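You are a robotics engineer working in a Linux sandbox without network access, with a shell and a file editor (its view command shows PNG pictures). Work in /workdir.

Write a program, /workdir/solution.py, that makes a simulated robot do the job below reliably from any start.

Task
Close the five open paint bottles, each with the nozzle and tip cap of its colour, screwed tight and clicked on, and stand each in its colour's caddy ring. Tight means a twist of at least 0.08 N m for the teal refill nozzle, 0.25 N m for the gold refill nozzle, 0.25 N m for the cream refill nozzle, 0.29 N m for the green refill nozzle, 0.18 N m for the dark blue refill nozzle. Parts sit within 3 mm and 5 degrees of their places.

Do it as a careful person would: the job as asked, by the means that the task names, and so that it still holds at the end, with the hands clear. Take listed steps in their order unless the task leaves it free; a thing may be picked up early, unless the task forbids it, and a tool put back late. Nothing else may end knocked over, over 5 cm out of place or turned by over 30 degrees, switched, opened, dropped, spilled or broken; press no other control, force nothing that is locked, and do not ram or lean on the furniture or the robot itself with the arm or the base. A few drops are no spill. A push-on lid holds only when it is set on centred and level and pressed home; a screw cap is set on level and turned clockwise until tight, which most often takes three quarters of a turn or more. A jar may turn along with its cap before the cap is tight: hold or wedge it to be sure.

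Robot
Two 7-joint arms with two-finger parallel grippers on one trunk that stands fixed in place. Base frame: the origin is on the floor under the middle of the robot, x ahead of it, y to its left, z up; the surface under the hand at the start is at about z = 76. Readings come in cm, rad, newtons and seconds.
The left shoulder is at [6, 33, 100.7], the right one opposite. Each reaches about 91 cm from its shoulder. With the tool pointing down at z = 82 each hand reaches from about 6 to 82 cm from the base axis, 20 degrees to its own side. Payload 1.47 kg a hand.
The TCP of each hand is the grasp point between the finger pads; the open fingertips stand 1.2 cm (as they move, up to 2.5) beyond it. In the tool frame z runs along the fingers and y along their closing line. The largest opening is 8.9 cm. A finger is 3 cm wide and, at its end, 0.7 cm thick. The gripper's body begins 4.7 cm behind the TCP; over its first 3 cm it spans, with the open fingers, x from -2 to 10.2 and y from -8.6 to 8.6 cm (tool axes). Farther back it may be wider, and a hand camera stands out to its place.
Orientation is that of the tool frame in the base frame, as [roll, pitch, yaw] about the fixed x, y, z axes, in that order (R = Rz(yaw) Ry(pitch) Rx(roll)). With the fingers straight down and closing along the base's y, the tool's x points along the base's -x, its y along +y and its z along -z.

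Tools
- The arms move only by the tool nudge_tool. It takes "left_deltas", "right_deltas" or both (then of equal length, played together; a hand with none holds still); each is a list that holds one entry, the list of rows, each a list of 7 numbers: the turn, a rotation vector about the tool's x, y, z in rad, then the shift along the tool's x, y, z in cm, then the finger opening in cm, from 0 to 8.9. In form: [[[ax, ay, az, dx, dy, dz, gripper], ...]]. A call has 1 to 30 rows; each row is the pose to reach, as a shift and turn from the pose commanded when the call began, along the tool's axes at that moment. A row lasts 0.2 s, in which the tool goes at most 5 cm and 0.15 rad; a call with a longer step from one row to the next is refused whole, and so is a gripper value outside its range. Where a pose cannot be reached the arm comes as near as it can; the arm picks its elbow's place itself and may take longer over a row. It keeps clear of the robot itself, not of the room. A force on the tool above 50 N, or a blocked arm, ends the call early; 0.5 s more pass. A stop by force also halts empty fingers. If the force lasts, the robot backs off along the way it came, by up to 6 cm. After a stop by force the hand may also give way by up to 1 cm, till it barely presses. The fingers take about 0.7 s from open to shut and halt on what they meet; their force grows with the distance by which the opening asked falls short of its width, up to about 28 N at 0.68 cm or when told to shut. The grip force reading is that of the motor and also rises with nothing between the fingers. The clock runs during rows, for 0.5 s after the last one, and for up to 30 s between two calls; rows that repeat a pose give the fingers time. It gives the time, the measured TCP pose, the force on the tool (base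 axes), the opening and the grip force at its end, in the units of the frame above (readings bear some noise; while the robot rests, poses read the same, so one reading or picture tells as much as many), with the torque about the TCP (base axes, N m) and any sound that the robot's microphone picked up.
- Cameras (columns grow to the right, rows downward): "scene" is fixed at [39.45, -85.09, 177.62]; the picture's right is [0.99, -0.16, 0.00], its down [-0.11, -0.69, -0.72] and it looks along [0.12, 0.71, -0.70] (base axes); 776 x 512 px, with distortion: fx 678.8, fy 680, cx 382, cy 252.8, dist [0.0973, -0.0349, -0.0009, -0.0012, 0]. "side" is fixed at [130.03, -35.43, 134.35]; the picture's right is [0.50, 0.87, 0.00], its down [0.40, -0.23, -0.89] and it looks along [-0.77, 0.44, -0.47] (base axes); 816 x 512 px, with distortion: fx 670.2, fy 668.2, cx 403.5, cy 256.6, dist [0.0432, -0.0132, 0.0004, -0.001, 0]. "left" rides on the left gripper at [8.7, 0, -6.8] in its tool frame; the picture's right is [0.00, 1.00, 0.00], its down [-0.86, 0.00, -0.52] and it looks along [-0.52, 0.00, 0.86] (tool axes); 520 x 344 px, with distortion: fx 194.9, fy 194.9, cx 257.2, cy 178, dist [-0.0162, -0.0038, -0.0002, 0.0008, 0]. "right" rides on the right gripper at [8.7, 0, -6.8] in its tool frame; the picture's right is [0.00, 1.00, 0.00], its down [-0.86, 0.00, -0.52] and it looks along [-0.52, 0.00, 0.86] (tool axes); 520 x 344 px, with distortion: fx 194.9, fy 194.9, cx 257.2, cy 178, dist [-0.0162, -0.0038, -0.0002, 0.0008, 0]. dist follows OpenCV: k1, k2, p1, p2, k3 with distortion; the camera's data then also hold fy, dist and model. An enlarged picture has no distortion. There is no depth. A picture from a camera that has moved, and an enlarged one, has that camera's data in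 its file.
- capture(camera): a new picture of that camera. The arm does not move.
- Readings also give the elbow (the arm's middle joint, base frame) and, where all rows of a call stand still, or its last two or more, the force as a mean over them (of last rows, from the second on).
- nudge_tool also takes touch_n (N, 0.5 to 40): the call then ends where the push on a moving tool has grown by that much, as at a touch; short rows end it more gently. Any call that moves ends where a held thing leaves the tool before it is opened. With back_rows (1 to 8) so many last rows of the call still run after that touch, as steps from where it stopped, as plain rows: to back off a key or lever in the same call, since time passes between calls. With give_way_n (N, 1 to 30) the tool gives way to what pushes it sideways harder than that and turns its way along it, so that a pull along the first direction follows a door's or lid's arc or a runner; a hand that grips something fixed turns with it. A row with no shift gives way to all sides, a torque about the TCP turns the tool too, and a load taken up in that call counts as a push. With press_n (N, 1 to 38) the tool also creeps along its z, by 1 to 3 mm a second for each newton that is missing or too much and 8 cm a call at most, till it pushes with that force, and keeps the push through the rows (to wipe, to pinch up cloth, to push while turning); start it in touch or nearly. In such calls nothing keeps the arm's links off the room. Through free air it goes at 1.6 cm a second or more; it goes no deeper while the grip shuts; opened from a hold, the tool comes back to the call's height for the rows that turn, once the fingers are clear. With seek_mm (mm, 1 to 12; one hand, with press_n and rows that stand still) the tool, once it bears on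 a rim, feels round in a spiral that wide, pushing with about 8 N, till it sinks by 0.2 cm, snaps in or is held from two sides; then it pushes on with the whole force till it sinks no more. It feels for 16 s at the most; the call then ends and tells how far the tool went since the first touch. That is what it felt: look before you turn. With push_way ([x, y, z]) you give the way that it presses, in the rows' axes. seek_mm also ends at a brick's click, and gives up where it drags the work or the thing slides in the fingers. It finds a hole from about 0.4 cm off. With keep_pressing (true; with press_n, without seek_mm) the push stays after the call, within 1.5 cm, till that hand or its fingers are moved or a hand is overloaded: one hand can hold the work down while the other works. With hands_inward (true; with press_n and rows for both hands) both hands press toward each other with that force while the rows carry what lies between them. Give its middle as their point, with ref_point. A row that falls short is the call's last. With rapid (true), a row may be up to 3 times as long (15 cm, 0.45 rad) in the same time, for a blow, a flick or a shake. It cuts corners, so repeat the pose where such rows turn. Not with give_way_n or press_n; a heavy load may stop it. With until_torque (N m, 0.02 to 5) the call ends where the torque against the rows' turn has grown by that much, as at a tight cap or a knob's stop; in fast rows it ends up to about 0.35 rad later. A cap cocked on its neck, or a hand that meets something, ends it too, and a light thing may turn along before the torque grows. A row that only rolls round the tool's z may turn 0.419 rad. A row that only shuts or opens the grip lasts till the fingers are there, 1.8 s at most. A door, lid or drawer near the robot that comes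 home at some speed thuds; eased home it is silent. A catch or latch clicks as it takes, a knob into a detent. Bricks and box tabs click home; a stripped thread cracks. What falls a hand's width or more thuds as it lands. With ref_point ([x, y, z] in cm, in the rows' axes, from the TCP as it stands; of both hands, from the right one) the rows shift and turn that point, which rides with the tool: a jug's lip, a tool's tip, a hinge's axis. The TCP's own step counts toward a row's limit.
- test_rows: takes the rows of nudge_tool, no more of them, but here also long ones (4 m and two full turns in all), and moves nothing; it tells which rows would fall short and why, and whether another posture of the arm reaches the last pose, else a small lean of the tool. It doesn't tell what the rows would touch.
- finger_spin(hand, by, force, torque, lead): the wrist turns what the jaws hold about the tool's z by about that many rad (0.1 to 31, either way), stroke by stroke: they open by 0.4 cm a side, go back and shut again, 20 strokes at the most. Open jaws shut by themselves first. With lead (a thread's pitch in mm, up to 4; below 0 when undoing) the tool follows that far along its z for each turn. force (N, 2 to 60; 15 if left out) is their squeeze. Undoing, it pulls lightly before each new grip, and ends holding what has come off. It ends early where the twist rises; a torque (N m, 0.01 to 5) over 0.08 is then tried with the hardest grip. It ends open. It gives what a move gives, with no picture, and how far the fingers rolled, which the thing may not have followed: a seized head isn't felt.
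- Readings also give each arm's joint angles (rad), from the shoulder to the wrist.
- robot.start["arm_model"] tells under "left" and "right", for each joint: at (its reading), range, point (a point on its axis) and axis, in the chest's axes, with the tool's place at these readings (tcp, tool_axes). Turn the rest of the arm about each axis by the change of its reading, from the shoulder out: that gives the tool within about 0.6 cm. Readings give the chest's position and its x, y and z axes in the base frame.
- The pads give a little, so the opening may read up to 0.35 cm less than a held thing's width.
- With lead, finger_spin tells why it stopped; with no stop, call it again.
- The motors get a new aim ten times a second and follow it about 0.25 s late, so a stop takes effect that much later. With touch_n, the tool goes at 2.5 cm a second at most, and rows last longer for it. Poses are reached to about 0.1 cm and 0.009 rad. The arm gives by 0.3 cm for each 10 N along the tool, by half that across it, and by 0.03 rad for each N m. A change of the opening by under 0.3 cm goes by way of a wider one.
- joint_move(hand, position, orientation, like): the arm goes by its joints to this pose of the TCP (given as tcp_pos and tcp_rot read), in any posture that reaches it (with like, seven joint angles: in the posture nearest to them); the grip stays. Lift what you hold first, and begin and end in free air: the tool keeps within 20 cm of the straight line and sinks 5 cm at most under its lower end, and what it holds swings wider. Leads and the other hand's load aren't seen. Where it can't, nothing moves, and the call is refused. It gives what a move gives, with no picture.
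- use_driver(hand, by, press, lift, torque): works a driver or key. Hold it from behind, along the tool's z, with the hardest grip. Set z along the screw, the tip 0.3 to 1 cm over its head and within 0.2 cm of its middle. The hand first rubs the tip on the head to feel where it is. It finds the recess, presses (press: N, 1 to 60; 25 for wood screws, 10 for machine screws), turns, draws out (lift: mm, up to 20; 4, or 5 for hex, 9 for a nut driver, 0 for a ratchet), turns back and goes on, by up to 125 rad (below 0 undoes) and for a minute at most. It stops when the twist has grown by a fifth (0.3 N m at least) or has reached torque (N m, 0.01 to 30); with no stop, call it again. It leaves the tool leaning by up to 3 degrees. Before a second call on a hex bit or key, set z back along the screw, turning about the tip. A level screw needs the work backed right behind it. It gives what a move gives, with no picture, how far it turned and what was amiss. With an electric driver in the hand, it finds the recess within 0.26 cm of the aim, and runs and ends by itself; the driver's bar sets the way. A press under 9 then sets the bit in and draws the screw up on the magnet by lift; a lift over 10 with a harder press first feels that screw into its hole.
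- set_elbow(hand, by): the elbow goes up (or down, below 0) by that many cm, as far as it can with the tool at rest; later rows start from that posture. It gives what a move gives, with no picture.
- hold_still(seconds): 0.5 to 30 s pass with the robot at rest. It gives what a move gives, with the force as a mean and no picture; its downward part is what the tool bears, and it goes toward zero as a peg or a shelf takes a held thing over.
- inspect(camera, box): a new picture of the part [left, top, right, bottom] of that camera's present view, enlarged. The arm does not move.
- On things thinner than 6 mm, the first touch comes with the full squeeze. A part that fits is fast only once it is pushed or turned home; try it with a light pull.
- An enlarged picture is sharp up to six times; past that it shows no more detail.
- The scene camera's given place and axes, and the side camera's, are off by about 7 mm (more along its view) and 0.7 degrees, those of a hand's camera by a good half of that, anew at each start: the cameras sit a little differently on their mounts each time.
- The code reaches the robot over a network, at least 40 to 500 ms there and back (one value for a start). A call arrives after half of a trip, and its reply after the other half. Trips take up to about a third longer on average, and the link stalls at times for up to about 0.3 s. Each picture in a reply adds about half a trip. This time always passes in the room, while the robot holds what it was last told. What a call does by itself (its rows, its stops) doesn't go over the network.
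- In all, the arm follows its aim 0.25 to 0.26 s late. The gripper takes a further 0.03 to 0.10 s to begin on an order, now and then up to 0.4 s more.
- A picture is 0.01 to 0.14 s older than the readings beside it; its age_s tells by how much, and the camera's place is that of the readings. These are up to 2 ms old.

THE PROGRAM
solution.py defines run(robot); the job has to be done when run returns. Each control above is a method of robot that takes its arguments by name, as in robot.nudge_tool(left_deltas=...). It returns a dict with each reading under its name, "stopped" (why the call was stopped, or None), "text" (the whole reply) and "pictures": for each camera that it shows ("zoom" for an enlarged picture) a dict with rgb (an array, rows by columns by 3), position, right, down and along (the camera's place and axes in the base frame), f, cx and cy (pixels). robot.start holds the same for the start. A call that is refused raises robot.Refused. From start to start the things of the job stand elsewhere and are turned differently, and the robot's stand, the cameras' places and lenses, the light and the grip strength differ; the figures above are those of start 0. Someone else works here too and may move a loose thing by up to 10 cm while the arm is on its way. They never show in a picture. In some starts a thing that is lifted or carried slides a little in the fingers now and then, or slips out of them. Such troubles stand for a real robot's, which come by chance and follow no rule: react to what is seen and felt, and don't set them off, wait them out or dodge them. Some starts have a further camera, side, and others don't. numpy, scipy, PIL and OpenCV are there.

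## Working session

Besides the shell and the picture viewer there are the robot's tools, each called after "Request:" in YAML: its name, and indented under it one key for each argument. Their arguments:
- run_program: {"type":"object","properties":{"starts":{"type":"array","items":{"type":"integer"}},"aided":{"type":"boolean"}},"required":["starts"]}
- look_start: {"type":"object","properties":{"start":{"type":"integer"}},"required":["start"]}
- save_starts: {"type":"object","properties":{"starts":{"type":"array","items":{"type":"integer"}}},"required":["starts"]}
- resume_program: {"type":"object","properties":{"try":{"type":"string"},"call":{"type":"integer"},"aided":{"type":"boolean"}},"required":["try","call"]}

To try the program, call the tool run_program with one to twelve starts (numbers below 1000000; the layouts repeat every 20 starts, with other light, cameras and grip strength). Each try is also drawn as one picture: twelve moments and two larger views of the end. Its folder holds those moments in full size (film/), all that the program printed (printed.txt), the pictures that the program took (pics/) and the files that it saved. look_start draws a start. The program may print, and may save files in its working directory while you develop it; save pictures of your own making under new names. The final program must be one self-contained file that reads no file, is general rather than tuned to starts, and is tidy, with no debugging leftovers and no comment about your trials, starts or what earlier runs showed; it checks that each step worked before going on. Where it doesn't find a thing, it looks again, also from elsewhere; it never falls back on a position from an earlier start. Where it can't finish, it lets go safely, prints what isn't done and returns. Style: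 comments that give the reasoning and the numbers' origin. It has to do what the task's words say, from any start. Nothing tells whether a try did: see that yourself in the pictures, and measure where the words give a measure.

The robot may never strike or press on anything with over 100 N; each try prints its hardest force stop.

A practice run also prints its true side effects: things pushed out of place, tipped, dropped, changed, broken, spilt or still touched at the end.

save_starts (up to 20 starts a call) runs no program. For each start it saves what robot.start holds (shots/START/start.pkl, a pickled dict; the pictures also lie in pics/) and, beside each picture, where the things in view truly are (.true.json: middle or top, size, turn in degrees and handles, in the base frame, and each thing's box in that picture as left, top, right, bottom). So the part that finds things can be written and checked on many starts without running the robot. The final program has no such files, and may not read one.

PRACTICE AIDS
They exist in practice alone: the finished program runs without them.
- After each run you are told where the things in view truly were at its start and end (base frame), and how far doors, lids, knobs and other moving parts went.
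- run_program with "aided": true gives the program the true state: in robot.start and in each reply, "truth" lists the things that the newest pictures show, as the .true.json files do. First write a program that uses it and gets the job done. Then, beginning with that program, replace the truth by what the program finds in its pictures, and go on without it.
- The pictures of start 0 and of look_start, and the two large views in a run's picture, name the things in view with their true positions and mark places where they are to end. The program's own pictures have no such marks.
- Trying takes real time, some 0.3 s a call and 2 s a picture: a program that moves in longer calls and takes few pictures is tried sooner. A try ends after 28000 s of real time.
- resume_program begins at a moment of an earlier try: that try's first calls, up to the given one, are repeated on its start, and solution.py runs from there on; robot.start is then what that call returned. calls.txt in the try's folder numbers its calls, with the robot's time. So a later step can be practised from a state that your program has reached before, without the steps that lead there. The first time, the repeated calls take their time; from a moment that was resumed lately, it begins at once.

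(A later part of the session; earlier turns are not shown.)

```bash
cd /workdir; cat src/60_plan.py
```

```text
# ---------------------------------------------------------------- planning

# For each part: the radius where the pads touch, the stretch of the axis they may touch, the heights
# tried for their lowest corner, and how much wider than the part the fingers open.
GRIPS = {'bottle': (2.14, (.3, 9.3), (2.5, 4, 5.5, 7), 2.6),
         'nozzle': (1.28, (.05, 1.35), (-.2, .25, .6), 1.7),
         'cap': (.61, (.05, 2), (.2, .45, .9, 1.4), 1.7)}
LEANS, FINE_LEANS = np.radians([0, 15, 30, 45, 60, 75, 90, 100, 120, 135, 150]), np.radians(np.arange(0, 163, 6))
TURNS = np.radians(np.arange(0, 360, 15))
STANDOFF = 8.
# Easy grasps cost 1.5 to 3; above this, a finger or a joint has little to spare.
AWKWARD = 4
# The pole in the robot's middle and the columns that its arms stand on.
TRUNK = [upright_box([0, 0], 0, 12, 14, 0, 200)] + [upright_box([6, y], 0, 13, 13, 0, 106) for y in (33, -33)]


def other_hand(hand):
    return HANDS[hand == 'left']


def padded(gap):
    """The gripper's spheres, with a margin for errors: 1 mm round the pads and 2.5 mm elsewhere."""
    balls = gripper_balls(gap)
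    balls[:, 3] += np.where(np.arange(len(balls)) < PAD_BALLS, .1, .25)
    return balls


def pad_corners(*gaps):
    return np.array([(x, y * (gap / 2 + .35), fingertip(gap) - z, .1)
                     for gap in gaps for x in (-1.6, 1.6) for y in (-1, 1) for z in (0, 4)])


def tightness(floor, rest):
    """The cost of little room; inf where there is none."""
    return np.where((floor > 0) & (rest > 0), .03 / (np.abs(floor) + .1) + .4 / (np.abs(rest) + .2), np.inf)


def aim(R, held, goal):
    """The tool pose nearest to R that brings a thing, given in the tool frame, to the pose of `goal`."""
    R = swing(R @ held.axis, goal.axis) @ R
    return goal.foot - R @ held.foot, R


class Sweep:
    """The obstacle that a gripper is while it points down and turns about its axis."""

    def __init__(self, tcp, gap):
        balls = gripper_balls(gap)
        self.tcp, self.section = tcp, Balls(np.c_[norm(balls[:, :2]), 0 * balls[:, 0], -balls[:, 2], balls[:, 3]])

    def bounds(self):
        return self.tcp + 9 * UP, 15.

    def distance(self, X):
        X = X - self.tcp
        return self.section.distance(np.c_[norm(X[:, :2]), 0 * X[:, 0], X[:, 2]])


class Grips:
    """Ways for a thing to lie between the pads: its foot and axis in the tool frame, and their worth."""

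    def __init__(self, thing, kind, leans, lows=None):
        radius, band, usual, spare = GRIPS[kind]
        self.width, self.opening, base = 2 * radius, 2 * radius + spare, thing.parts[kind]
        tip, enough = fingertip(self.width), .25 + .4 * radius
        lows = [low for low in lows or usual if low > 0 or not base]
        if thing.tilt > 30 and not base:
            # What lies can be gripped from its foot end too, with the pads reaching past the foot.
            lows += list(np.arange(-4.2, min(lows), enough * 7 / len(leans)))
        lean, low, aside = (a.ravel() for a in np.meshgrid(np.unique([leans, -leans]), lows, np.arange(-3, 3, enough / 4)))
        axis = np.c_[np.sin(lean), 0 * lean, -np.cos(lean)]
        lowest = np.min(axis @ pad_corners(self.width)[:, :3].T, 1)
        foot = axis * (lowest - low - base)[:, None] + np.cross([0, -1, 0], axis) * aside[:, None]
        # A grip is worth more the longer the line of contact is and the farther inside the pad it lies.
        X = foot[:, None] + axis[:, None] * (base + np.linspace(*band, 30))[:, None]
        inset = np.minimum(1.6 - np.abs(X[..., 0]), 2 - np.abs(X[..., 2] - tip + 2))
        worth = np.clip(inset / enough, 0, 1).mean(1) * np.ptp(band) / min(np.ptp(band), 2.6)
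        keep = np.flatnonzero(worth > .22)
        balls = padded(self.opening)
        keep = keep[np.all(thing.copy(foot[keep, None], axis[keep, None]).distance(balls[:, :3]) > balls[:, 3], 1)]
        self.foot, self.axis, self.lean, self.low = foot[keep], axis[keep], lean[keep], low[keep]
        # A camera that looks along the part's axis sees neither its tilt nor what lies under it.
        glancing = ramp(norm(np.cross(unit(X[keep, 15] - CAMERA_AT), self.axis)), .5, .25)
        self.cost = 1.5 * (1 - np.minimum(worth[keep], 1)) + .05 * np.abs(X[keep, :, 0]).min(1) + .5 * glancing

    def select(self, index):
        for name in ('foot', 'axis', 'lean', 'low', 'cost'):
            setattr(self, name, getattr(self, name)[index])

    def thin_out(self, usable):
        """Keep the best usable grip for each lean and height."""
        chosen = {}
        for i in np.argsort(np.where(usable, self.cost, np.inf))[:usable.sum()]:
            chosen.setdefault((self.lean[i], self.low[i]), i)
        self.select(list(chosen.values()))


def tool_poses(foot, axis, thing):
    """For things that lie so in the tool frame: the tool's poses, all round `thing`'s axis."""
    level = np.cross(UP, thing.axis) + [0, 1e-4, 0]
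    R = frame(thing.axis, level) @ rotation(UP * TURNS[:, None]) @ inverse(frame(axis, [0, 1, 0]))[..., None, :, :]
    return thing.foot - apply(R, foot[..., None, :]), R


class Grasp:
    """A hand, the thing's pose in its frame, and the tool's axes and the arm's posture at the thing."""

    def __init__(self, cost, hand, held, grips, R, q):
        self.cost, self.hand, self.held, self.R, self.q = cost, hand, held, R, q
        self.width, self.opening = grips.width, grips.opening


def ease(pickups):
    """The cost of the easiest of the ways to lift a thing."""
    return min([99] + [cost.min() for _, _, hands in pickups for cost, _ in hands.values()])


def best_first(grasps):
    return sorted((grasp for grasp in grasps if np.isfinite(grasp.cost)), key=lambda grasp: grasp.cost)


class Planner:
    """Chooses grasps, places and paths that are in reach and keep clear of everything known."""

    def __init__(self, body, world):
        self.body, self.world = body, world

    def arm_room(self, hand, q, without=(), extra=()):
        """The room round the arm's links, and between the hand and the rest of the robot."""
        arm = self.body.arms[hand]
        balls = arm_balls(arm, q)
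        outer = carried(np.array([[0, 0, -2, 5.], [9.3, 0, -8.1, 2.5], [0, 0, -10, 6]]), *arm.forward(q)[:2])
        apart = norm(outer[..., None, :3] - balls[..., None, 5:, :3]) - outer[..., None, 3] - balls[..., None, 5:, 3]
        outer = np.concatenate([outer, balls[..., :5, :]], -2)
        trunk = np.min([box.distance(outer[..., :3]) - outer[..., 3] for box in TRUNK], (0, -1))
        return np.min([*self.world.room(balls, without, extra), trunk, apart.min((-1, -2))], 0) - .8

    def reach(self, hand, p, R, cost, without=(), extra=()):
        """Add the strain of the best posture to the cost of each pose; also gives the postures."""
        arm = self.body.arms[hand]
        # The wrist, 27 cm behind the TCP, gets no farther than 76 cm from the shoulder.
        some = np.isfinite(cost) & (norm(p - 27 * R[..., 2] - arm.shoulder) < 76)
        total, postures = np.full(cost.shape, np.inf), np.zeros(cost.shape + (7,))
        if some.any():
            q, strain = arm.postures(p[some], R[some])
            found = np.isfinite(strain)
            if found.any():
                strain[found] += tightness(9, self.arm_room(hand, q[found], without, extra))
            total[some], postures[some] = cost[some] + strain.min(1), q[np.arange(len(q)), strain.argmin(1)]
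        return total, postures

    def pads_fit(self, p, R, width, opening, without):
        corners = pad_corners(width, opening)
        fit = (R[..., 2, 2] < .3) & (p[..., 2] + np.min(R[..., 2, :] @ corners[:, :3].T, -1) > TABLE)
        fit[fit] = np.minimum(*self.world.room(carried(corners, p[fit], R[fit]), without)) > 0
        return fit

    def access(self, p, R, width, opening, lift, without, extra=()):
        """The cost of gripping at these poses: coming in open along the tool's axis, and lifting."""
        cost, some = np.full(p.shape[:-1], np.inf), self.pads_fit(p, R, width, opening, without)
        if some.any():
            p, R = p[some][:, None], R[some][:, None]
            P = np.concatenate([p - np.outer([0, .2, .5, 1], STANDOFF) * R[..., 2], p + lift * UP], 1)
            floor, rest = self.world.room(carried(padded(opening), P, R), without, extra)
            # A steep tool is stiffer toward the table and keeps the wrist away from other things.
            cost[some] = tightness(floor.min(1), rest.min(1)) + .25 * np.arccos(-R[:, 0, 2, 2].clip(-1, 1)) ** 2
        return cost

    def pickups(self, thing, extra=()):
        """The ways to lift a thing. For each part that can be gripped: the grips, the tool's axes for
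        each grip and each turn round the thing, and for each hand the costs and postures of these.
        In a cramped place the grips are tried in finer steps, and the hand need hardly rise."""
        for leans, lift in ((LEANS, 1.2), (FINE_LEANS, .3)):
            found = []
            for kind in [kind for kind in thing.parts if kind == thing.kind or kind == 'nozzle']:
                grips = Grips(thing, kind, leans)
                size = grips.width, grips.opening
                grips.thin_out(self.pads_fit(*tool_poses(grips.foot, grips.axis, thing), *size, [thing]).any(1))
                if len(grips.cost):
                    p, R = tool_poses(grips.foot, grips.axis, thing)
                    access = grips.cost[:, None] + self.access(p, R, *size, lift, [thing], extra)
                    found.append((grips, R, {hand: self.reach(hand, p, R, access, [thing], extra) for hand in HANDS}))
            if ease(found) < AWKWARD - 1:
                break
        return found

    def grasps(self, thing, goal, lift, pickups=None):
        """Grasps with which one hand can both take a thing and bring it to the goal, best first."""
        found = []
        for grips, R, hands in self.pickups(thing) if pickups is None else pickups:
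            index = np.flatnonzero(np.any([np.isfinite(cost).any(1) for cost, _ in hands.values()], 0))
            if not len(index):
                continue
            poses = tool_poses(grips.foot[index], grips.axis[index], goal)
            access = self.access(*poses, grips.width, grips.opening, lift, [thing])
            for hand, (start, q0) in hands.items():
                start, q0 = start[index], q0[index]
                end, q1 = self.reach(hand, *poses, np.where(np.isfinite(start).any(1, keepdims=True), access, np.inf), [thing])
                # Postures that are close together make for a short and simple carry.
                apart = norm((q0[:, :, None] - q1[:, None]) * [1, 1, 1, 1, 1, 1, .5])
                cost = start + np.min(end[:, None] + .3 * apart, 2)
                for i, j in zip(*np.unravel_index(np.argsort(cost, None)[:12], cost.shape)):
                    k = index[i]
                    found.append(Grasp(cost[i, j], hand, thing.copy(grips.foot[k], grips.axis[k]), grips, R[k, j], q0[i, j]))
        return best_first(found)

    def deliveries(self, hand, goal, lift, opening):
        """Tool poses and postures that bring what the hand holds to the goal, best first."""
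        held = self.body.load[hand]
        p, R = tool_poses(held.foot, held.axis, goal)
        cost, q = self.reach(hand, p, R, self.access(p, R, self.body.gap(hand), opening, lift, ()))
        cost += .3 * norm((q - self.body.posture(hand)) * [1, 1, 1, 1, 1, 1, .5])
        return [(p[i], R[i], q[i]) for i in np.argsort(cost)[:np.isfinite(cost).sum()]]

    def vises(self, bottle, without):
        """Grasps that hold a standing bottle by its side while the other hand turns above it, best first.
        Each has `turner`, the other arm's tool axes and posture."""
        found, grips = [], Grips(bottle, 'bottle', np.radians([45, 52, 60, 68, 78, 84, 90]), (1.5, 2.2, 2.9, 3.6, 4.3, 5, 6))
        grips.thin_out(grips.cost < 1)
        sweep = Sweep(bottle.at(13.8), 4.3)
        # There is little room between the table and the turning hand, and it is the same all round.
        balls = carried(padded(grips.opening), *(pose[:, 0] for pose in tool_poses(grips.foot, grips.axis, bottle)))
        room = np.minimum(sweep.distance(balls[..., :3].reshape(-1, 3)).reshape(balls.shape[:2]), balls[..., 2] - bottle.foot[2])
        grips.select(np.argsort(grips.cost + tightness(9, np.min(room - balls[..., 3], 1)))[:10])
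        p, R = tool_poses(grips.foot, grips.axis, bottle)
        above = tool_axes(TURNS, 0.)
        cost = tightness(9, self.world.room(carried(padded(4.), bottle.at(14.) + 0 * above[:, 0], above), without)[1].min())
        access = cost + self.access(p, R, grips.width, grips.opening, 0, without, [sweep])
        for hand in HANDS:
            turner = other_hand(hand)
            strain, q = self.reach(turner, bottle.at(20.) + 0 * above[:, 0], above, np.zeros(len(above)), without)
            k = np.argmin(strain + np.abs(q[:, 6] + .6 * self.body.arms[turner].side))
            if np.isfinite(strain[k]):
                arm = Balls(arm_balls(self.body.arms[turner], q[k]) + [0, 0, -3, 3])
                cost, postures = self.reach(hand, p, R, access + strain[k] + grips.cost[:, None], without, [sweep, arm])
                for i, j in zip(*np.unravel_index(np.argsort(cost, None)[:8], cost.shape)):
                    found.append(Grasp(cost[i, j], hand, bottle.copy(grips.foot[i], grips.axis[i]), grips,
                                       R[i, j], postures[i, j]))
                    found[-1].turner = above[k], q[k]
        return best_first(found)

    def free_spots(self, thing, near, yaw=None):
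        """Poses on the mat with room all round, standing or lying toward `yaw`; best first and 6 cm apart."""
        world, pose = self.world, self.world.resting(thing, self.world.mat.middle, yaw)[-1]
        X = np.stack(np.meshgrid(np.arange(34, 70), np.arange(-35, 36), world.mat.top), -1).reshape(-1, 3)
        ends = X[:, None] + np.outer([-.5, 0, .5], pose.axis * [1, 1, 0] * thing.height)
        edge = np.min([world.mat.inset(ends)] + [-box.inset(ends) for box in world.floors if box is not world.mat], (0, 2))
        # Low things are less in the way than bottles.
        room = np.min([other.distance(ends + 2 * UP) + 3 * (other.height < 5) for other in world.loose([thing])], (0, 2))
        free = (edge > 3.5) & (room > 6.5)
        X = X[free][np.argsort((.2 * norm(X[:, :2] - near) - np.minimum(room, 12))[free])]
        spots = []
        while len(X) and len(spots) < 3:
            spots.append(world.resting(thing, X[0], yaw)[-1])
            X = X[norm(X - X[0]) > 6]
        return spots

    def obstacles(self, hand):
        """The other arm as it stands, with what it carries."""
        other = other_hand(hand)
        gripper, arm = self.body.balls(other)
        return [Balls(gripper), Balls(arm + [0, 0, 0, 1])] + ([self.body.held(other)] if self.body.load[other] else [])

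    def lookouts(self, hand, X):
        """Tool poses and postures from which the hand's camera sees the points X well, best first."""
        centre, obstacles = X.mean(0), self.obstacles(hand)
        yaw, dip, distance, roll, off = (a.ravel() for a in np.meshgrid(
            TURNS, np.radians([15, 30, 45]), [24, 32], [0, np.pi], np.radians([0, 25])))
        # The camera sees freely from along the tool's axis to some 35 degrees toward the fingers.
        R = tool_axes(yaw, np.pi / 2 - dip + off * np.cos(roll), roll)
        eye = centre - distance[:, None] * (heading(yaw) * np.cos(dip)[:, None] - UP * np.sin(dip)[:, None])
        p = eye - R @ CAMERA_AT
        gripper, arm = self.body.balls(other_hand(hand))
        blocking = np.r_[gripper, arm, self.world.balls()]
        blocking = blocking[np.all(cdist(blocking[:, :3], X) > blocking[:, 3:], 1)]
        unseen = hidden(eye, X, blocking)
        for wall in self.world.walls + self.body.pads(other_hand(hand)):
            unseen |= wall.hides(eye[:, None], X)
        # The working hand's own camera gives no depth, and hardly shows a tilt in the plane of its pads.
        (tcp, axes), sides = self.body.pose(other_hand(hand)), unit(eye - centre)
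        alike = 2 * (sides @ unit(tcp + axes @ CAMERA_AT - centre)) ** 2 - 1.5 * np.abs(sides @ axes[:, 1])
        balls = carried(padded(self.body.gap(hand)), p, R)
        low = np.maximum(TABLE + 17 - np.min(balls[..., 2] - balls[..., 3], -1), 0)
        cost = (6 * unseen.mean(1) + alike + distance / 20 + dip + low / 8
                + tightness(*(room - 2 for room in self.world.room(balls, (), obstacles))))
        cost, q = self.reach(hand, p, R, cost, (), obstacles)
        return [(p[i], R[i], q[i]) for i in np.argsort(cost)[:np.isfinite(cost).sum()]]

    def room_along(self, hand, q, P, R, without=()):
        """The room to spare at each pose, for the arm, the gripper and its load."""
        load, obstacles = self.body.load[hand], self.obstacles(hand)
        balls = np.r_[padded(self.body.gap(hand)), load.balls() if load else NO_BALLS]
        return np.min([*self.world.room(carried(balls, P, R), without, obstacles), self.arm_room(hand, q, without, obstacles)], 0)

    def route(self, hand, p1, R1, q1, ahead=None):
        """Legs that take the hand to a pose from which it can go on through the poses `ahead`, or None.
        A leg is (p, R, long way round, None) for a straight move or (p, R, False, q) for a joint move."""
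        arm, load = self.body.arms[hand], self.body.load[hand]
        (p0, R0), q0, axis = self.body.pose(hand), self.body.posture(hand), load.axis if load else UP
        ahead = ahead or (p1[None], R1[None])
        q1, reached = arm.follow(q1, p1[None], R1[None])
        if not reached:
            return None
        q1 = q1[0]
        need = min(1.5, *(self.room_along(hand, np.array([q0, q1]), np.array([p0, p1]), np.array([R0, R1])) - .15))

        # Up, across and down; a stretched arm has to draw in to rise.
        z, pull0, pull1, long = (a.ravel() for a in np.meshgrid(TABLE + np.array([0, 12, 18, 24, 30, 38]), [0, 10], [0, 10], [0, 1]))
        a, b = (p + UP * np.maximum(z - p[2], 0)[:, None] + pull[:, None] * unit((arm.shoulder - p) * [1, 1, 0])
                for p, pull in ((p0, pull0), (p1, pull1)))
        Ra, Rb, few = np.tile(R0, (len(a), 1, 1)), np.tile(R1, (len(a), 1, 1)), np.linspace(0, 1, 6)[1:]
        rise, fall = between(p0 + 0 * a, Ra, a, Ra, few), between(b, Rb, p1 + 0 * b, Rb, few)
        across = between(a, Ra, b, Rb, np.linspace(0, 1, 21)[1:], axis, long)
        length = (norm(a - p0) + norm(b - a) + norm(p1 - b)) / 40 + .1 * (norm(a - p0) > 0) + .1 * (norm(p1 - b) > 0)

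        def judge(q, P, R, ok):
            """Add the cost of little room and of the last posture to the ways that are still possible."""
            onward, goes = arm.follow(q[:, -1], *ahead)
            cost, ok = np.full(len(q), np.inf), ok & goes
            if ok.any():
                room = self.room_along(hand, q[ok], P[ok], R[ok])
                arm_room = self.arm_room(hand, onward[ok], (), self.obstacles(hand)).min(1)
                cost[ok] = (arm.strain(q[ok, -1]) + arm.strain(onward[ok, -1]) + np.mean(3 - room.clip(0, 3), 1)
                            + np.where((room.min(1) > need) & (arm_room > -.3), 0, np.inf))
            return cost

        P, R = (np.concatenate(parts, 1) for parts in zip(rise, across, fall))
        q, ok = arm.follow(q0 + 0 * a[:, :1], P, R)
        straight = length + .5 * long + judge(q, P, R, ok)

        # A joint move is fast and its path is not known exactly, so it stays above the open bottles.
        q_rise, rises = arm.follow(q0 + 0 * a[:, :1], *rise)
        q_fall, falls = arm.follow(q1 + 0 * a[:, :1], *between(p1 + 0 * b, Rb, b, Rb, few))
        qa, qb = q_rise[:, -1], q_fall[:, -1]
        q = np.concatenate([q_rise, qa[:, None] + np.linspace(0, 1, 25)[:, None] * (qb - qa)[:, None],
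                            q_fall[:, -2::-1], np.tile(q1, (len(a), 1, 1))], 1)
        P, R = arm.forward(q)[:2]
        outline = np.r_[gripper_balls(self.body.gap(hand)), load.balls() if load else NO_BALLS]
        bottom = np.min(carried(outline, P[:, 5:30], R[:, 5:30]) @ [0, 0, 1, -1], (1, 2))
        length += (norm(np.diff(P[:, 5:30], axis=1)).sum(1) - norm(b - a)) / 40
        ok = rises & falls & (long == 0) & (bottom > TABLE + 15)
        jointed = length + (3 if load else .3) + judge(q, P, R, ok)

        cost = np.array([straight, jointed])
        by_joints, k = np.unravel_index(cost.argmin(), cost.shape)
        if np.isinf(cost.min()):
            return None
        return ([(a[k], R0, False, None)] * bool(norm(a[k] - p0) > .5)
                + [(b[k], R1, bool(long[k]), qb[k] if by_joints else None)]
                + [(p1, R1, False, None)] * bool(norm(b[k] - p1) > 0))

    def headroom(self, hand):
        """How far the hand can rise: from 3 mm up to 1.2 cm, which lifts a part over the mat's edge."""
        (p, R), lifts = self.body.pose(hand), np.linspace(0, 1.2, 5)
        room = self.world.room(carried(padded(self.body.gap(hand)), p + np.outer(lifts, UP), R))[1]
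        return max(.3, lifts[np.minimum.accumulate(room) >= min(room[0], 0)].max())

    def way_out(self, hand):
        """The shift that takes the hand out of a tight place: back along its axis, or up, or between."""
        (p, R), q = self.body.pose(hand), self.body.posture(hand)
        ways = unit([-R[:, 2], UP, UP - R[:, 2], -R[:, 2] * [1, 1, 0] + .05 * UP])
        lengths = np.arange(0, 12.1, 1.5)
        P, axes = p + ways[:, None] * lengths[:, None], np.tile(R, (len(ways), len(lengths), 1, 1))
        arm = self.body.arms[hand]
        path, _ = arm.follow(q + 0 * ways[:, :1], P, axes)
        room = self.room_along(hand, path, P, axes)
        reached = norm(arm.forward(path)[0] - P) < .4
        safe = np.minimum.accumulate(np.where(reached, room, -9), 1)
        score = np.minimum(room, 2) - .03 * lengths + 8 * np.minimum(safe - min(room[0, 0], .2), 0)
        score[0] += .05
        i, j = np.unravel_index(score[:, 1:].argmax(), score[:, 1:].shape)
        return ways[i] * lengths[j + 1]
```

```bash
cd /workdir; cat src/70_job.py
```

```text
# ---------------------------------------------------------------- the job

# The least twist in N m that counts as tight.
TIGHT = {'teal': .08, 'gold': .25, 'cream': .25, 'green': .29, 'dark blue': .18}
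# A tight nozzle's foot stands this high over the bottle's.
SCREWED = 11.1
# Both arms work well here: one comes in from the side, the other from above.
WORK_SPOT, SPARE_SPOT = np.array([52, 10]), np.array([52, -15])
# Between the pads a thing can slide and turn in their plane, but hardly out of it.
IN_HAND = [.25, .15, .25, .01, .07, .01]
# A part that sits on a bottle may be too high, or cocked.
ON_TOP = [.3, .3, .3, .07, .07, .07]


def doubt_of(thing):
    """How far a thing may be from where it was last seen; one camera alone needs its height given."""
    if thing.tilt < 1:
        return [.3, .3, .08, .001, .001, .001]
    return [.3, .3, .1, .02, .02, .1] if thing.tilt > 80 else [.3, .3, .1, .03, .03, .03]


class Job:
    def __init__(self, robot):
        self.body, self.world = Body(robot), World()
        self.eyes, self.planner = Eyes(self.body, self.world), Planner(self.body, self.world)
        self.surveys, self.clicked = 0, set()

    def travel(self, hand, p, R, q, ahead=None):
        """Take a hand to a pose; returns whether there was a way. Where the arm does not follow the
        plan, it is planned anew from where it has got to."""
        for _ in range(2):
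            legs = self.planner.route(hand, p, R, q, ahead)
            try:
                for position, axes, long, posture in legs or []:
                    if posture is None:
                        self.body.slide(hand, position, axes, long)
                    else:
                        self.body.swing(hand, position, axes, posture)
                return legs is not None
            except NoWay:
                continue
        return False

    def park(self, hand):
        """Take an empty hand up beside its shoulder, out of the other's way."""
        arm = self.body.arms[hand]
        p, R = np.array([24., 44 * arm.side, TABLE + 36]), tool_axes(.3 * arm.side, 0.)
        q, strain = arm.postures(p, R)
        q = q[strain.argmin()]
        if norm(self.body.pose(hand)[0] - p) > 2 and not (self.surveys and self.travel(hand, p, R, q)):
            now = self.body.pose(hand)[0]
            if now[2] < TABLE + 30:
                self.body.slide(hand, np.r_[now[:2] + .15 * (arm.shoulder - now)[:2], TABLE + 30], touch_n=8)
        if norm(self.body.posture(hand) - q) > .3:
            self.body.swing(hand, p, R, q)

    def survey(self):
        """Look over the whole table; each time from slightly different places."""
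        views, triples = [], []
        for hand in HANDS:
            self.park(hand)
        for hand in HANDS:
            more = self.eyes.tour(hand, 2.5 * heading(2.4 * self.surveys) * (self.surveys > 0))
            views, triples = views + more[0], triples + more[1]
            self.park(hand)
        self.eyes.locate(views, triples)
        self.surveys += 1

    def watch(self, hand, X):
        """Bring the hand's camera to where it sees the points X; returns whether that could be done."""
        return any(self.travel(hand, *lookout) for lookout in self.planner.lookouts(hand, X)[:8])

    def clasp(self, grasps, thing):
        """Close a hand on a thing with the first of the grasps that it can get to, and return that."""
        body = self.body
        for grasp in grasps[:12]:
            hand, (p, R) = grasp.hand, aim(grasp.R, grasp.held, thing)
            if abs(body.opening[hand] - grasp.opening) > .01:
                body.fingers(hand, grasp.opening)
            hover = p - STANDOFF * R[:, 2]
            if self.travel(hand, hover, R, grasp.q, between(hover, R, p, R, [.3, .6, 1])):
                break
        else:
            raise NoWay(f'there is no way to the {thing}')
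        self.eyes.measure([thing], [self.eyes.zoom(hand, thing.balls())], doubt_of(thing))
        p, R = aim(R, grasp.held, thing)
        body.slide(hand, p - (STANDOFF - 1) * R[:, 2], R)
        self.close_in(hand, p, R, grasp.width, thing)
        return grasp

    def close_in(self, hand, p, R, width, thing):
        """Feel the way to a grasp, and shut the fingers on a part of that width."""
        body = self.body
        if body.slide(hand, p, R, step=.6, touch_n=4) and norm(body.pose(hand)[0] - p) > .6:
            raise Trouble(f'the fingers met something on their way to the {thing}')
        body.fingers(hand, 0)
        # The pads give by up to 0.35 cm.
        if not -.45 < body.gap(hand) - width < .25:
            self.world.ghosts.append((thing, thing.middle))
            raise Trouble(f'the fingers did not close on the {thing}')

    def take(self, grasps, thing):
        """Pick a thing up and see how it lies in the fingers."""
        body = self.body
        grasp = self.clasp(grasps, thing)
        hand = grasp.hand
        p, R = body.pose(hand)
        thing.foot, thing.axis = (thing.foot - p) @ R * [1, 0, 1], unit(thing.axis @ R * [1, 0, 1])
        thing.hand, body.load[hand] = hand, thing
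        body.shift(hand, self.planner.headroom(hand) * UP, step=.4)
        self.back_out(hand)
        self.eyes.measure([thing], [self.eyes.zoom(hand, body.held(hand).balls())], IN_HAND)
        return grasp

    def back_out(self, hand):
        if self.body.shift(hand, self.planner.way_out(hand), step=.8, touch_n=8):
            raise Trouble(f'the {hand} hand caught on something')

    def let_go(self, hand, opening):
        """Open the fingers, note where the load stands, and back away."""
        load = self.body.load[hand]
        if load:
            self.world.put(load, self.body.held(hand))
            self.body.load[hand] = None
        self.body.fingers(hand, opening)

    def carry(self, hand, goal, height, opening):
        """Bring the load to `height` over its goal."""
        for p, R, q in self.planner.deliveries(hand, goal, height, opening)[:10]:
            if self.travel(hand, p + height * UP, R, q, between(p + height * UP, R, p, R, [.5, 1])):
                return
        raise NoWay(f'there is no way to carry the {goal} on')

    def lower(self, hand, depth, force, step=.12):
        """Go straight down till the push has grown by `force`; the default step gives 6 mm a second."""
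        down = -self.body.pose(hand)[1][2]
        depths = np.linspace(0, depth, min(int(depth / step) + 2, 31))[1:]
        return self.body.rows(hand, np.outer(depths, np.r_[0, 0, 0, down]), touch_n=force)

    def set_down(self, hand, goal, opening):
        """Stand or lay the load on the mat."""
        body, thing = self.body, self.body.load[hand]
        self.carry(hand, goal, 2.5, opening)
        self.eyes.measure([thing], [self.eyes.zoom(hand, body.held(hand).balls())], IN_HAND)
        p, R = aim(body.pose(hand)[1], thing, goal)
        if body.slide(hand, p + .8 * UP, R, step=.4, touch_n=4) or not self.lower(hand, 2, 2.5):
            raise Trouble(f'the {thing} did not come down on the mat')
        self.let_go(hand, opening)
        self.world.put(thing, goal.copy(np.r_[thing.foot[:2], goal.foot[2]]))
        self.back_out(hand)
        self.eyes.measure([thing], [self.eyes.zoom(hand, thing.balls())], doubt_of(thing))

    def resting_places(self, thing, near):
        """Poses at free spots of the mat: upright ones first, then, for what lies, lying ones."""
        x, y, _ = thing.axis
        for yaw in [None] + [np.arctan2(y, x) + turn for turn in (0, 1, -1, np.pi) if thing.tilt > 30]:
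            yield from self.planner.free_spots(thing, near, yaw)

    def shift(self, thing):
        """Move a thing to a free spot on the mat, upright if one grasp allows that."""
        pickups = self.planner.pickups(thing)
        for goal in self.resting_places(thing, WORK_SPOT if thing.kind == 'bottle' else SPARE_SPOT):
            grasps = self.planner.grasps(thing, goal, 2.5, pickups)
            if grasps and (goal.tilt > 1 or list(thing.parts) != ['bottle'] or self.planner.vises(goal, [thing])):
                grasp = self.take(grasps, thing)
                self.set_down(grasp.hand, goal, grasp.opening)
                return self.park(grasp.hand)
        raise NoWay(f'the {thing} cannot be moved')

    def stand(self, bottle):
        """Stand a bottle on the mat; one that lies awkwardly is first laid where there is room."""
        for _ in range(2):
            self.shift(bottle)
            if bottle.tilt < 1:
                return
        raise NoWay(f'the {bottle} cannot be stood up')

    def line_up(self, hand, cameras):
        """Bring the load to 4 mm over its seat's rim, as both cameras see it; returns the pose it is to end in."""
        body, thing, views = self.body, self.body.load[hand], []
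        depth = SEATS[thing.kind][1]
        for attempt in range(4):
            onto, goal = self.world.seat(thing)
            balls = np.r_[body.held(hand).balls(), onto.balls()]
            near = balls[norm(balls[:, :3] - goal.at(depth)) < (13 if thing.kind == 'bottle' else 7)]
            views = [self.eyes.zoom(camera, near) for camera in cameras] + views[:len(cameras)]
            self.eyes.measure([thing, onto], views, [IN_HAND, doubt_of(onto)])
            goal = self.world.seat(thing)[1]
            p, R = aim(body.commanded[hand][1], thing, goal)
            off = norm((p - body.commanded[hand][0])[:2])
            body.slide(hand, p + (depth + .4) * UP, R, step=.5)
            if attempt and off < .15:
                break
        return goal

    def fit_on(self, thing):
        """Set a nozzle on its bottle, press a cap on its nozzle, or stand a bottle in its ring."""
        body, world = self.body, self.world
        goal, depth = world.seat(thing)[1], SEATS[thing.kind][1]
        grasps = self.planner.grasps(thing, goal, depth + 2)
        if not grasps:
            self.shift(thing)
            grasps = self.planner.grasps(thing, goal, depth + 2)
        grasp = self.take(grasps, thing)
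        hand, other = grasp.hand, other_hand(grasp.hand)
        self.carry(hand, goal, depth + 2, grasp.opening)
        marks = np.r_[goal.at([depth - 1, depth]), body.held(hand).at([0., .7])]
        cameras = [hand] + [other] * self.watch(other, marks)
        for _ in range(3):
            goal = self.line_up(hand, cameras)
            if depth < 2 or not self.lower(hand, depth - .6, 3, .25):
                self.lower(hand, min(depth, 1.6) + 1, 3)
            height = body.held(hand).foot[2] - goal.foot[2]
            if height < .35:
                break
            # It has landed on the rim.
            body.shift(hand, (depth + 2 - height) * UP, step=.4)
        else:
            raise Trouble(f'the {thing} will not go on')
        if thing.kind == 'cap':
            self.press(hand, thing, (9, 13))
        self.let_go(hand, grasp.opening)
        world.put(thing, goal)
        self.back_out(hand)
        self.eyes.measure([thing], [self.eyes.zoom(camera, thing.balls()) for camera in cameras],
                          ON_TOP if thing.kind == 'nozzle' else doubt_of(thing))
        for camera in cameras:
            self.park(camera)
        if not world.seated(thing):
            raise Trouble(f'the {thing} does not sit right')

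    def press(self, hand, cap, forces):
        """Push a cap down with these forces in turn till it is heard to snap on, which takes about 10 N.
        Arm and pads give by up to 0.9 mm for each newton. Returns whether the last push was borne."""
        clicks = self.body.clicks
        for force in forces:
            borne = self.lower(hand, .4 + .09 * force, force, .08)
            if self.body.clicks > clicks:
                self.clicked.add(cap)
                break
        if not borne and self.body.read(hand, 'contact_force')[2] > 3:
            self.body.shift(hand, .05 * self.body.read(hand, 'contact_force')[2] * UP, step=.2)
        return borne

    def press_again(self, cap):
        """Press a cap that sits loose on its nozzle, in a fresh grip. One that bears twice the force
        of the snap without a sound is on already."""
        grasp = self.clasp(self.planner.grasps(cap, cap, 0), cap)
        if self.press(grasp.hand, cap, (10, 15, 22)):
            self.clicked.add(cap)
        self.let_go(grasp.hand, grasp.opening)
        self.back_out(grasp.hand)
        self.eyes.measure([cap], [self.eyes.zoom(grasp.hand, cap.balls())], doubt_of(cap))
        self.park(grasp.hand)
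        if cap not in self.clicked or not self.world.seated(cap):
            raise Trouble(f'the {cap} did not click on')

    def wind_back(self, hand):
        """Roll the wrist anticlockwise to 0.6 rad short of its end."""
        self.body.roll(hand, self.body.arms[hand].side * self.body.posture(hand)[6] - 2.45, .35)

    def tighten(self, hand, least, zero):
        """Turn on in small steps; returns whether the twist got safely over `least`. Single readings
        scatter by up to 0.1 N m, and the pads slip at 0.4 to 0.55 N m, before the thread takes harm."""
        twists = []
        for _ in range(16):
            self.body.roll(hand, .05, .03)
            twists.append(abs(self.body.read(hand, 'torque')[2] - zero))
            if min(([0] + twists)[-2:]) > 1.15 * least + .08:
                return True
        return np.mean(twists[-8:]) > 1.1 * least

    def screw(self, bottle, nozzle):
        """One hand holds the bottle; the other turns the nozzle tight from above, stroke by stroke."""
        body, eyes = self.body, self.eyes
        vise = self.clasp(self.planner.vises(bottle, [bottle, nozzle]), bottle)
        hand, (R, q), width = other_hand(vise.hand), vise.turner, 2 * GRIPS['nozzle'][0]
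        # The fingertips end 3 mm over the collar's lower edge.
        grip, hover = fingertip(width) + .3, 6 * UP
        body.fingers(hand, width + 1.7)
        p = nozzle.foot + grip * UP
        if not self.travel(hand, p + hover, R, q, between(p + hover, R, p, R, [.5, 1])):
            raise Trouble(f'there is no way to the {nozzle}')

        def look_round(turn):
            views = [eyes.zoom(hand, nozzle.balls())]
            turn()
            views.append(eyes.zoom(hand, nozzle.balls()))
            eyes.measure([nozzle], views, ON_TOP)
            if norm((nozzle.foot - bottle.foot)[:2]) < 1:
                self.world.put(bottle, self.world.anchored(bottle.copy(np.r_[nozzle.foot[:2], bottle.foot[2]])))

        look_round(lambda: self.wind_back(hand))
        if not self.world.seated(nozzle):
            raise Trouble(f'the {nozzle} does not sit level')
        R = body.pose(hand)[1]
        R, zero = swing(R[:, 2], -bottle.axis) @ R, body.read(hand, 'torque')[2]
        self.close_in(hand, nozzle.at(.7) + (grip - .7) * bottle.axis, R, width, nozzle)
        # From set on to tight takes about 9 rad; a stroke gives 5.
        for _ in range(6):
            stroke = min(2.3 + body.arms[hand].side * body.posture(hand)[6], 4.8)
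            tight = body.roll(hand, stroke, .25, press_n=4, until_torque=.06) and self.tighten(hand, TIGHT[nozzle.colour], zero)
            body.fingers(hand, width + 1.1)
            if tight:
                break
            self.wind_back(hand)
            body.fingers(hand, 0)
        else:
            raise Trouble(f'the {nozzle} does not get tight')
        body.shift(hand, hover)
        nozzle.foot = bottle.at(SCREWED)
        look_round(lambda: body.roll(hand, np.sign(body.arms[hand].side * body.posture(hand)[6]) * 2.2, .35))
        if norm(nozzle.foot - bottle.at(SCREWED)) > .3:
            raise Trouble(f'the {nozzle} is not screwed home')
        self.join(bottle, nozzle, SCREWED)
        self.park(hand)
        self.let_go(vise.hand, vise.opening)
        self.back_out(vise.hand)
        self.park(vise.hand)

    def join(self, bottle, part, height):
        bottle.parts[part.kind] = height
        del self.world.things[part.kind, part.colour]

    def do(self, colour):
        """Close one bottle and stand it in its ring, going on from wherever it has got to."""
        world = self.world
        bottle, nozzle, cap, ring = (world.things.get((kind, colour)) for kind in ('bottle', 'nozzle', 'cap', 'ring'))
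        for thing in world.lost.intersection([bottle, nozzle, cap, ring]):
            raise Trouble(f'the {thing} has not been found')
        if nozzle:
            if not world.seated(nozzle):
                vises = self.planner.vises(bottle, [bottle]) if bottle.tilt < 1 else []
                if not vises or vises[0].cost > AWKWARD:
                    self.stand(bottle)
                self.fit_on(nozzle)
            self.screw(bottle, nozzle)
        if cap:
            if not world.seated(cap):
                self.clicked.discard(cap)
                if bottle.tilt > 3:
                    self.stand(bottle)
                self.fit_on(cap)
            if cap not in self.clicked:
                self.press_again(cap)
            self.join(bottle, cap, SEATS['cap'][0])
        self.make_room(world.seat(bottle)[1])
        self.fit_on(bottle)

    def make_room(self, bottle):
        """Fetch out the parts that will be hard to get at once this bottle stands in its ring."""
        for thing in self.world.loose():
            if (thing.kind != 'ring' and thing.colour != bottle.colour and bottle.distance(thing.middle) < 20
                    and not self.world.seated(thing)):
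                later = ease(self.planner.pickups(thing, [bottle]))
                if later > AWKWARD - 1 and later > ease(self.planner.pickups(thing)) + .5:
                    with suppress(NoWay):
                        self.shift(thing)
                    self.recover()

    def done(self, colour):
        bottle = self.world.things['bottle', colour]
        return len(bottle.parts) == 3 and self.world.seated(bottle)

    def recover(self):
        """Put down what is carried, let go of what is held, and take both hands clear."""
        body, world = self.body, self.world
        for hand in sorted(HANDS, key=lambda hand: (bool(body.load[hand]), -body.pose(hand)[0][2])):
            load = body.load[hand]
            if load and body.gap(hand) < .4:
                world.lost.add(load)
                load.hand = body.load[hand] = load = None
            try:
                if load:
                    self.rescue(hand)
                elif not body.opening[hand]:
                    body.fingers(hand, min(body.gap(hand) + 1.7, WIDE_OPEN))
                if self.surveys and body.pose(hand)[0][2] < TABLE + 30:
                    self.back_out(hand)
                self.park(hand)
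            except Trouble as trouble:
                print(f'While clearing up, {trouble}.')

    def rescue(self, hand):
        """Put the load down at a free spot, or failing that on whatever is under it."""
        body = self.body
        opening = min(body.gap(hand) + 1.8, WIDE_OPEN)
        self.back_out(hand)
        for goal in self.resting_places(body.held(hand), body.pose(hand)[0][:2]):
            with suppress(NoWay):
                return self.set_down(hand, goal, opening)
        while body.pose(hand)[0][2] > TABLE + 2 and not self.lower(hand, 6, 3, .3):
            pass
        self.let_go(hand, opening)

    def review(self):
        """A last look along the caddy: each bottle that was stood in it must still be there, closed."""
        bottles = [self.world.things['bottle', colour] for colour in filter(self.done, COLOURS)]
        marks = np.concatenate([bottle.at([7., 15.]) for bottle in bottles])
        for hand in HANDS if marks[:, 1].mean() > 0 else HANDS[::-1]:
            if self.watch(hand, marks):
                for bottle in bottles:
                    self.eyes.measure([bottle], [self.eyes.zoom(hand, bottle.balls())], doubt_of(bottle))
                return self.park(hand)

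    def work(self):
        """Do the colours one by one. After trouble, look again and go on; five setbacks end a colour."""
        setbacks, stale = dict.fromkeys(COLOURS, 0), True
        while colours := [colour for colour in COLOURS if not self.done(colour) and setbacks[colour] < 5]:
            colour = colours[0]
            try:
                if stale:
                    self.survey()
                colour = min(colours, key=lambda colour: 40 * setbacks[colour] + self.effort(colour))
                if not self.done(colour):
                    self.do(colour)
                if colours == [colour] and self.done(colour):
                    self.review()
                stale = False
            except Trouble as trouble:
                print(f'{colour}: {trouble}.')
                setbacks[colour] += 1
                stale = not isinstance(trouble, NoWay) or setbacks[colour] > 1
                self.recover()

    def effort(self, colour):
        """Bottles near the work spot go first, which clears the way for those behind them."""
        bottle = self.world.things['bottle', colour]
        return norm(bottle.foot[:2] - WORK_SPOT) - 50 * (len(bottle.parts) > 1)


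def run(robot):
    job = Job(robot)
    try:
        job.work()
    finally:
        job.recover()
        left = [colour for colour in COLOURS if not job.done(colour)]
        print('Not done: ' + ', '.join(left) + '.' if left else 'All five bottles are closed and in their rings.')
```

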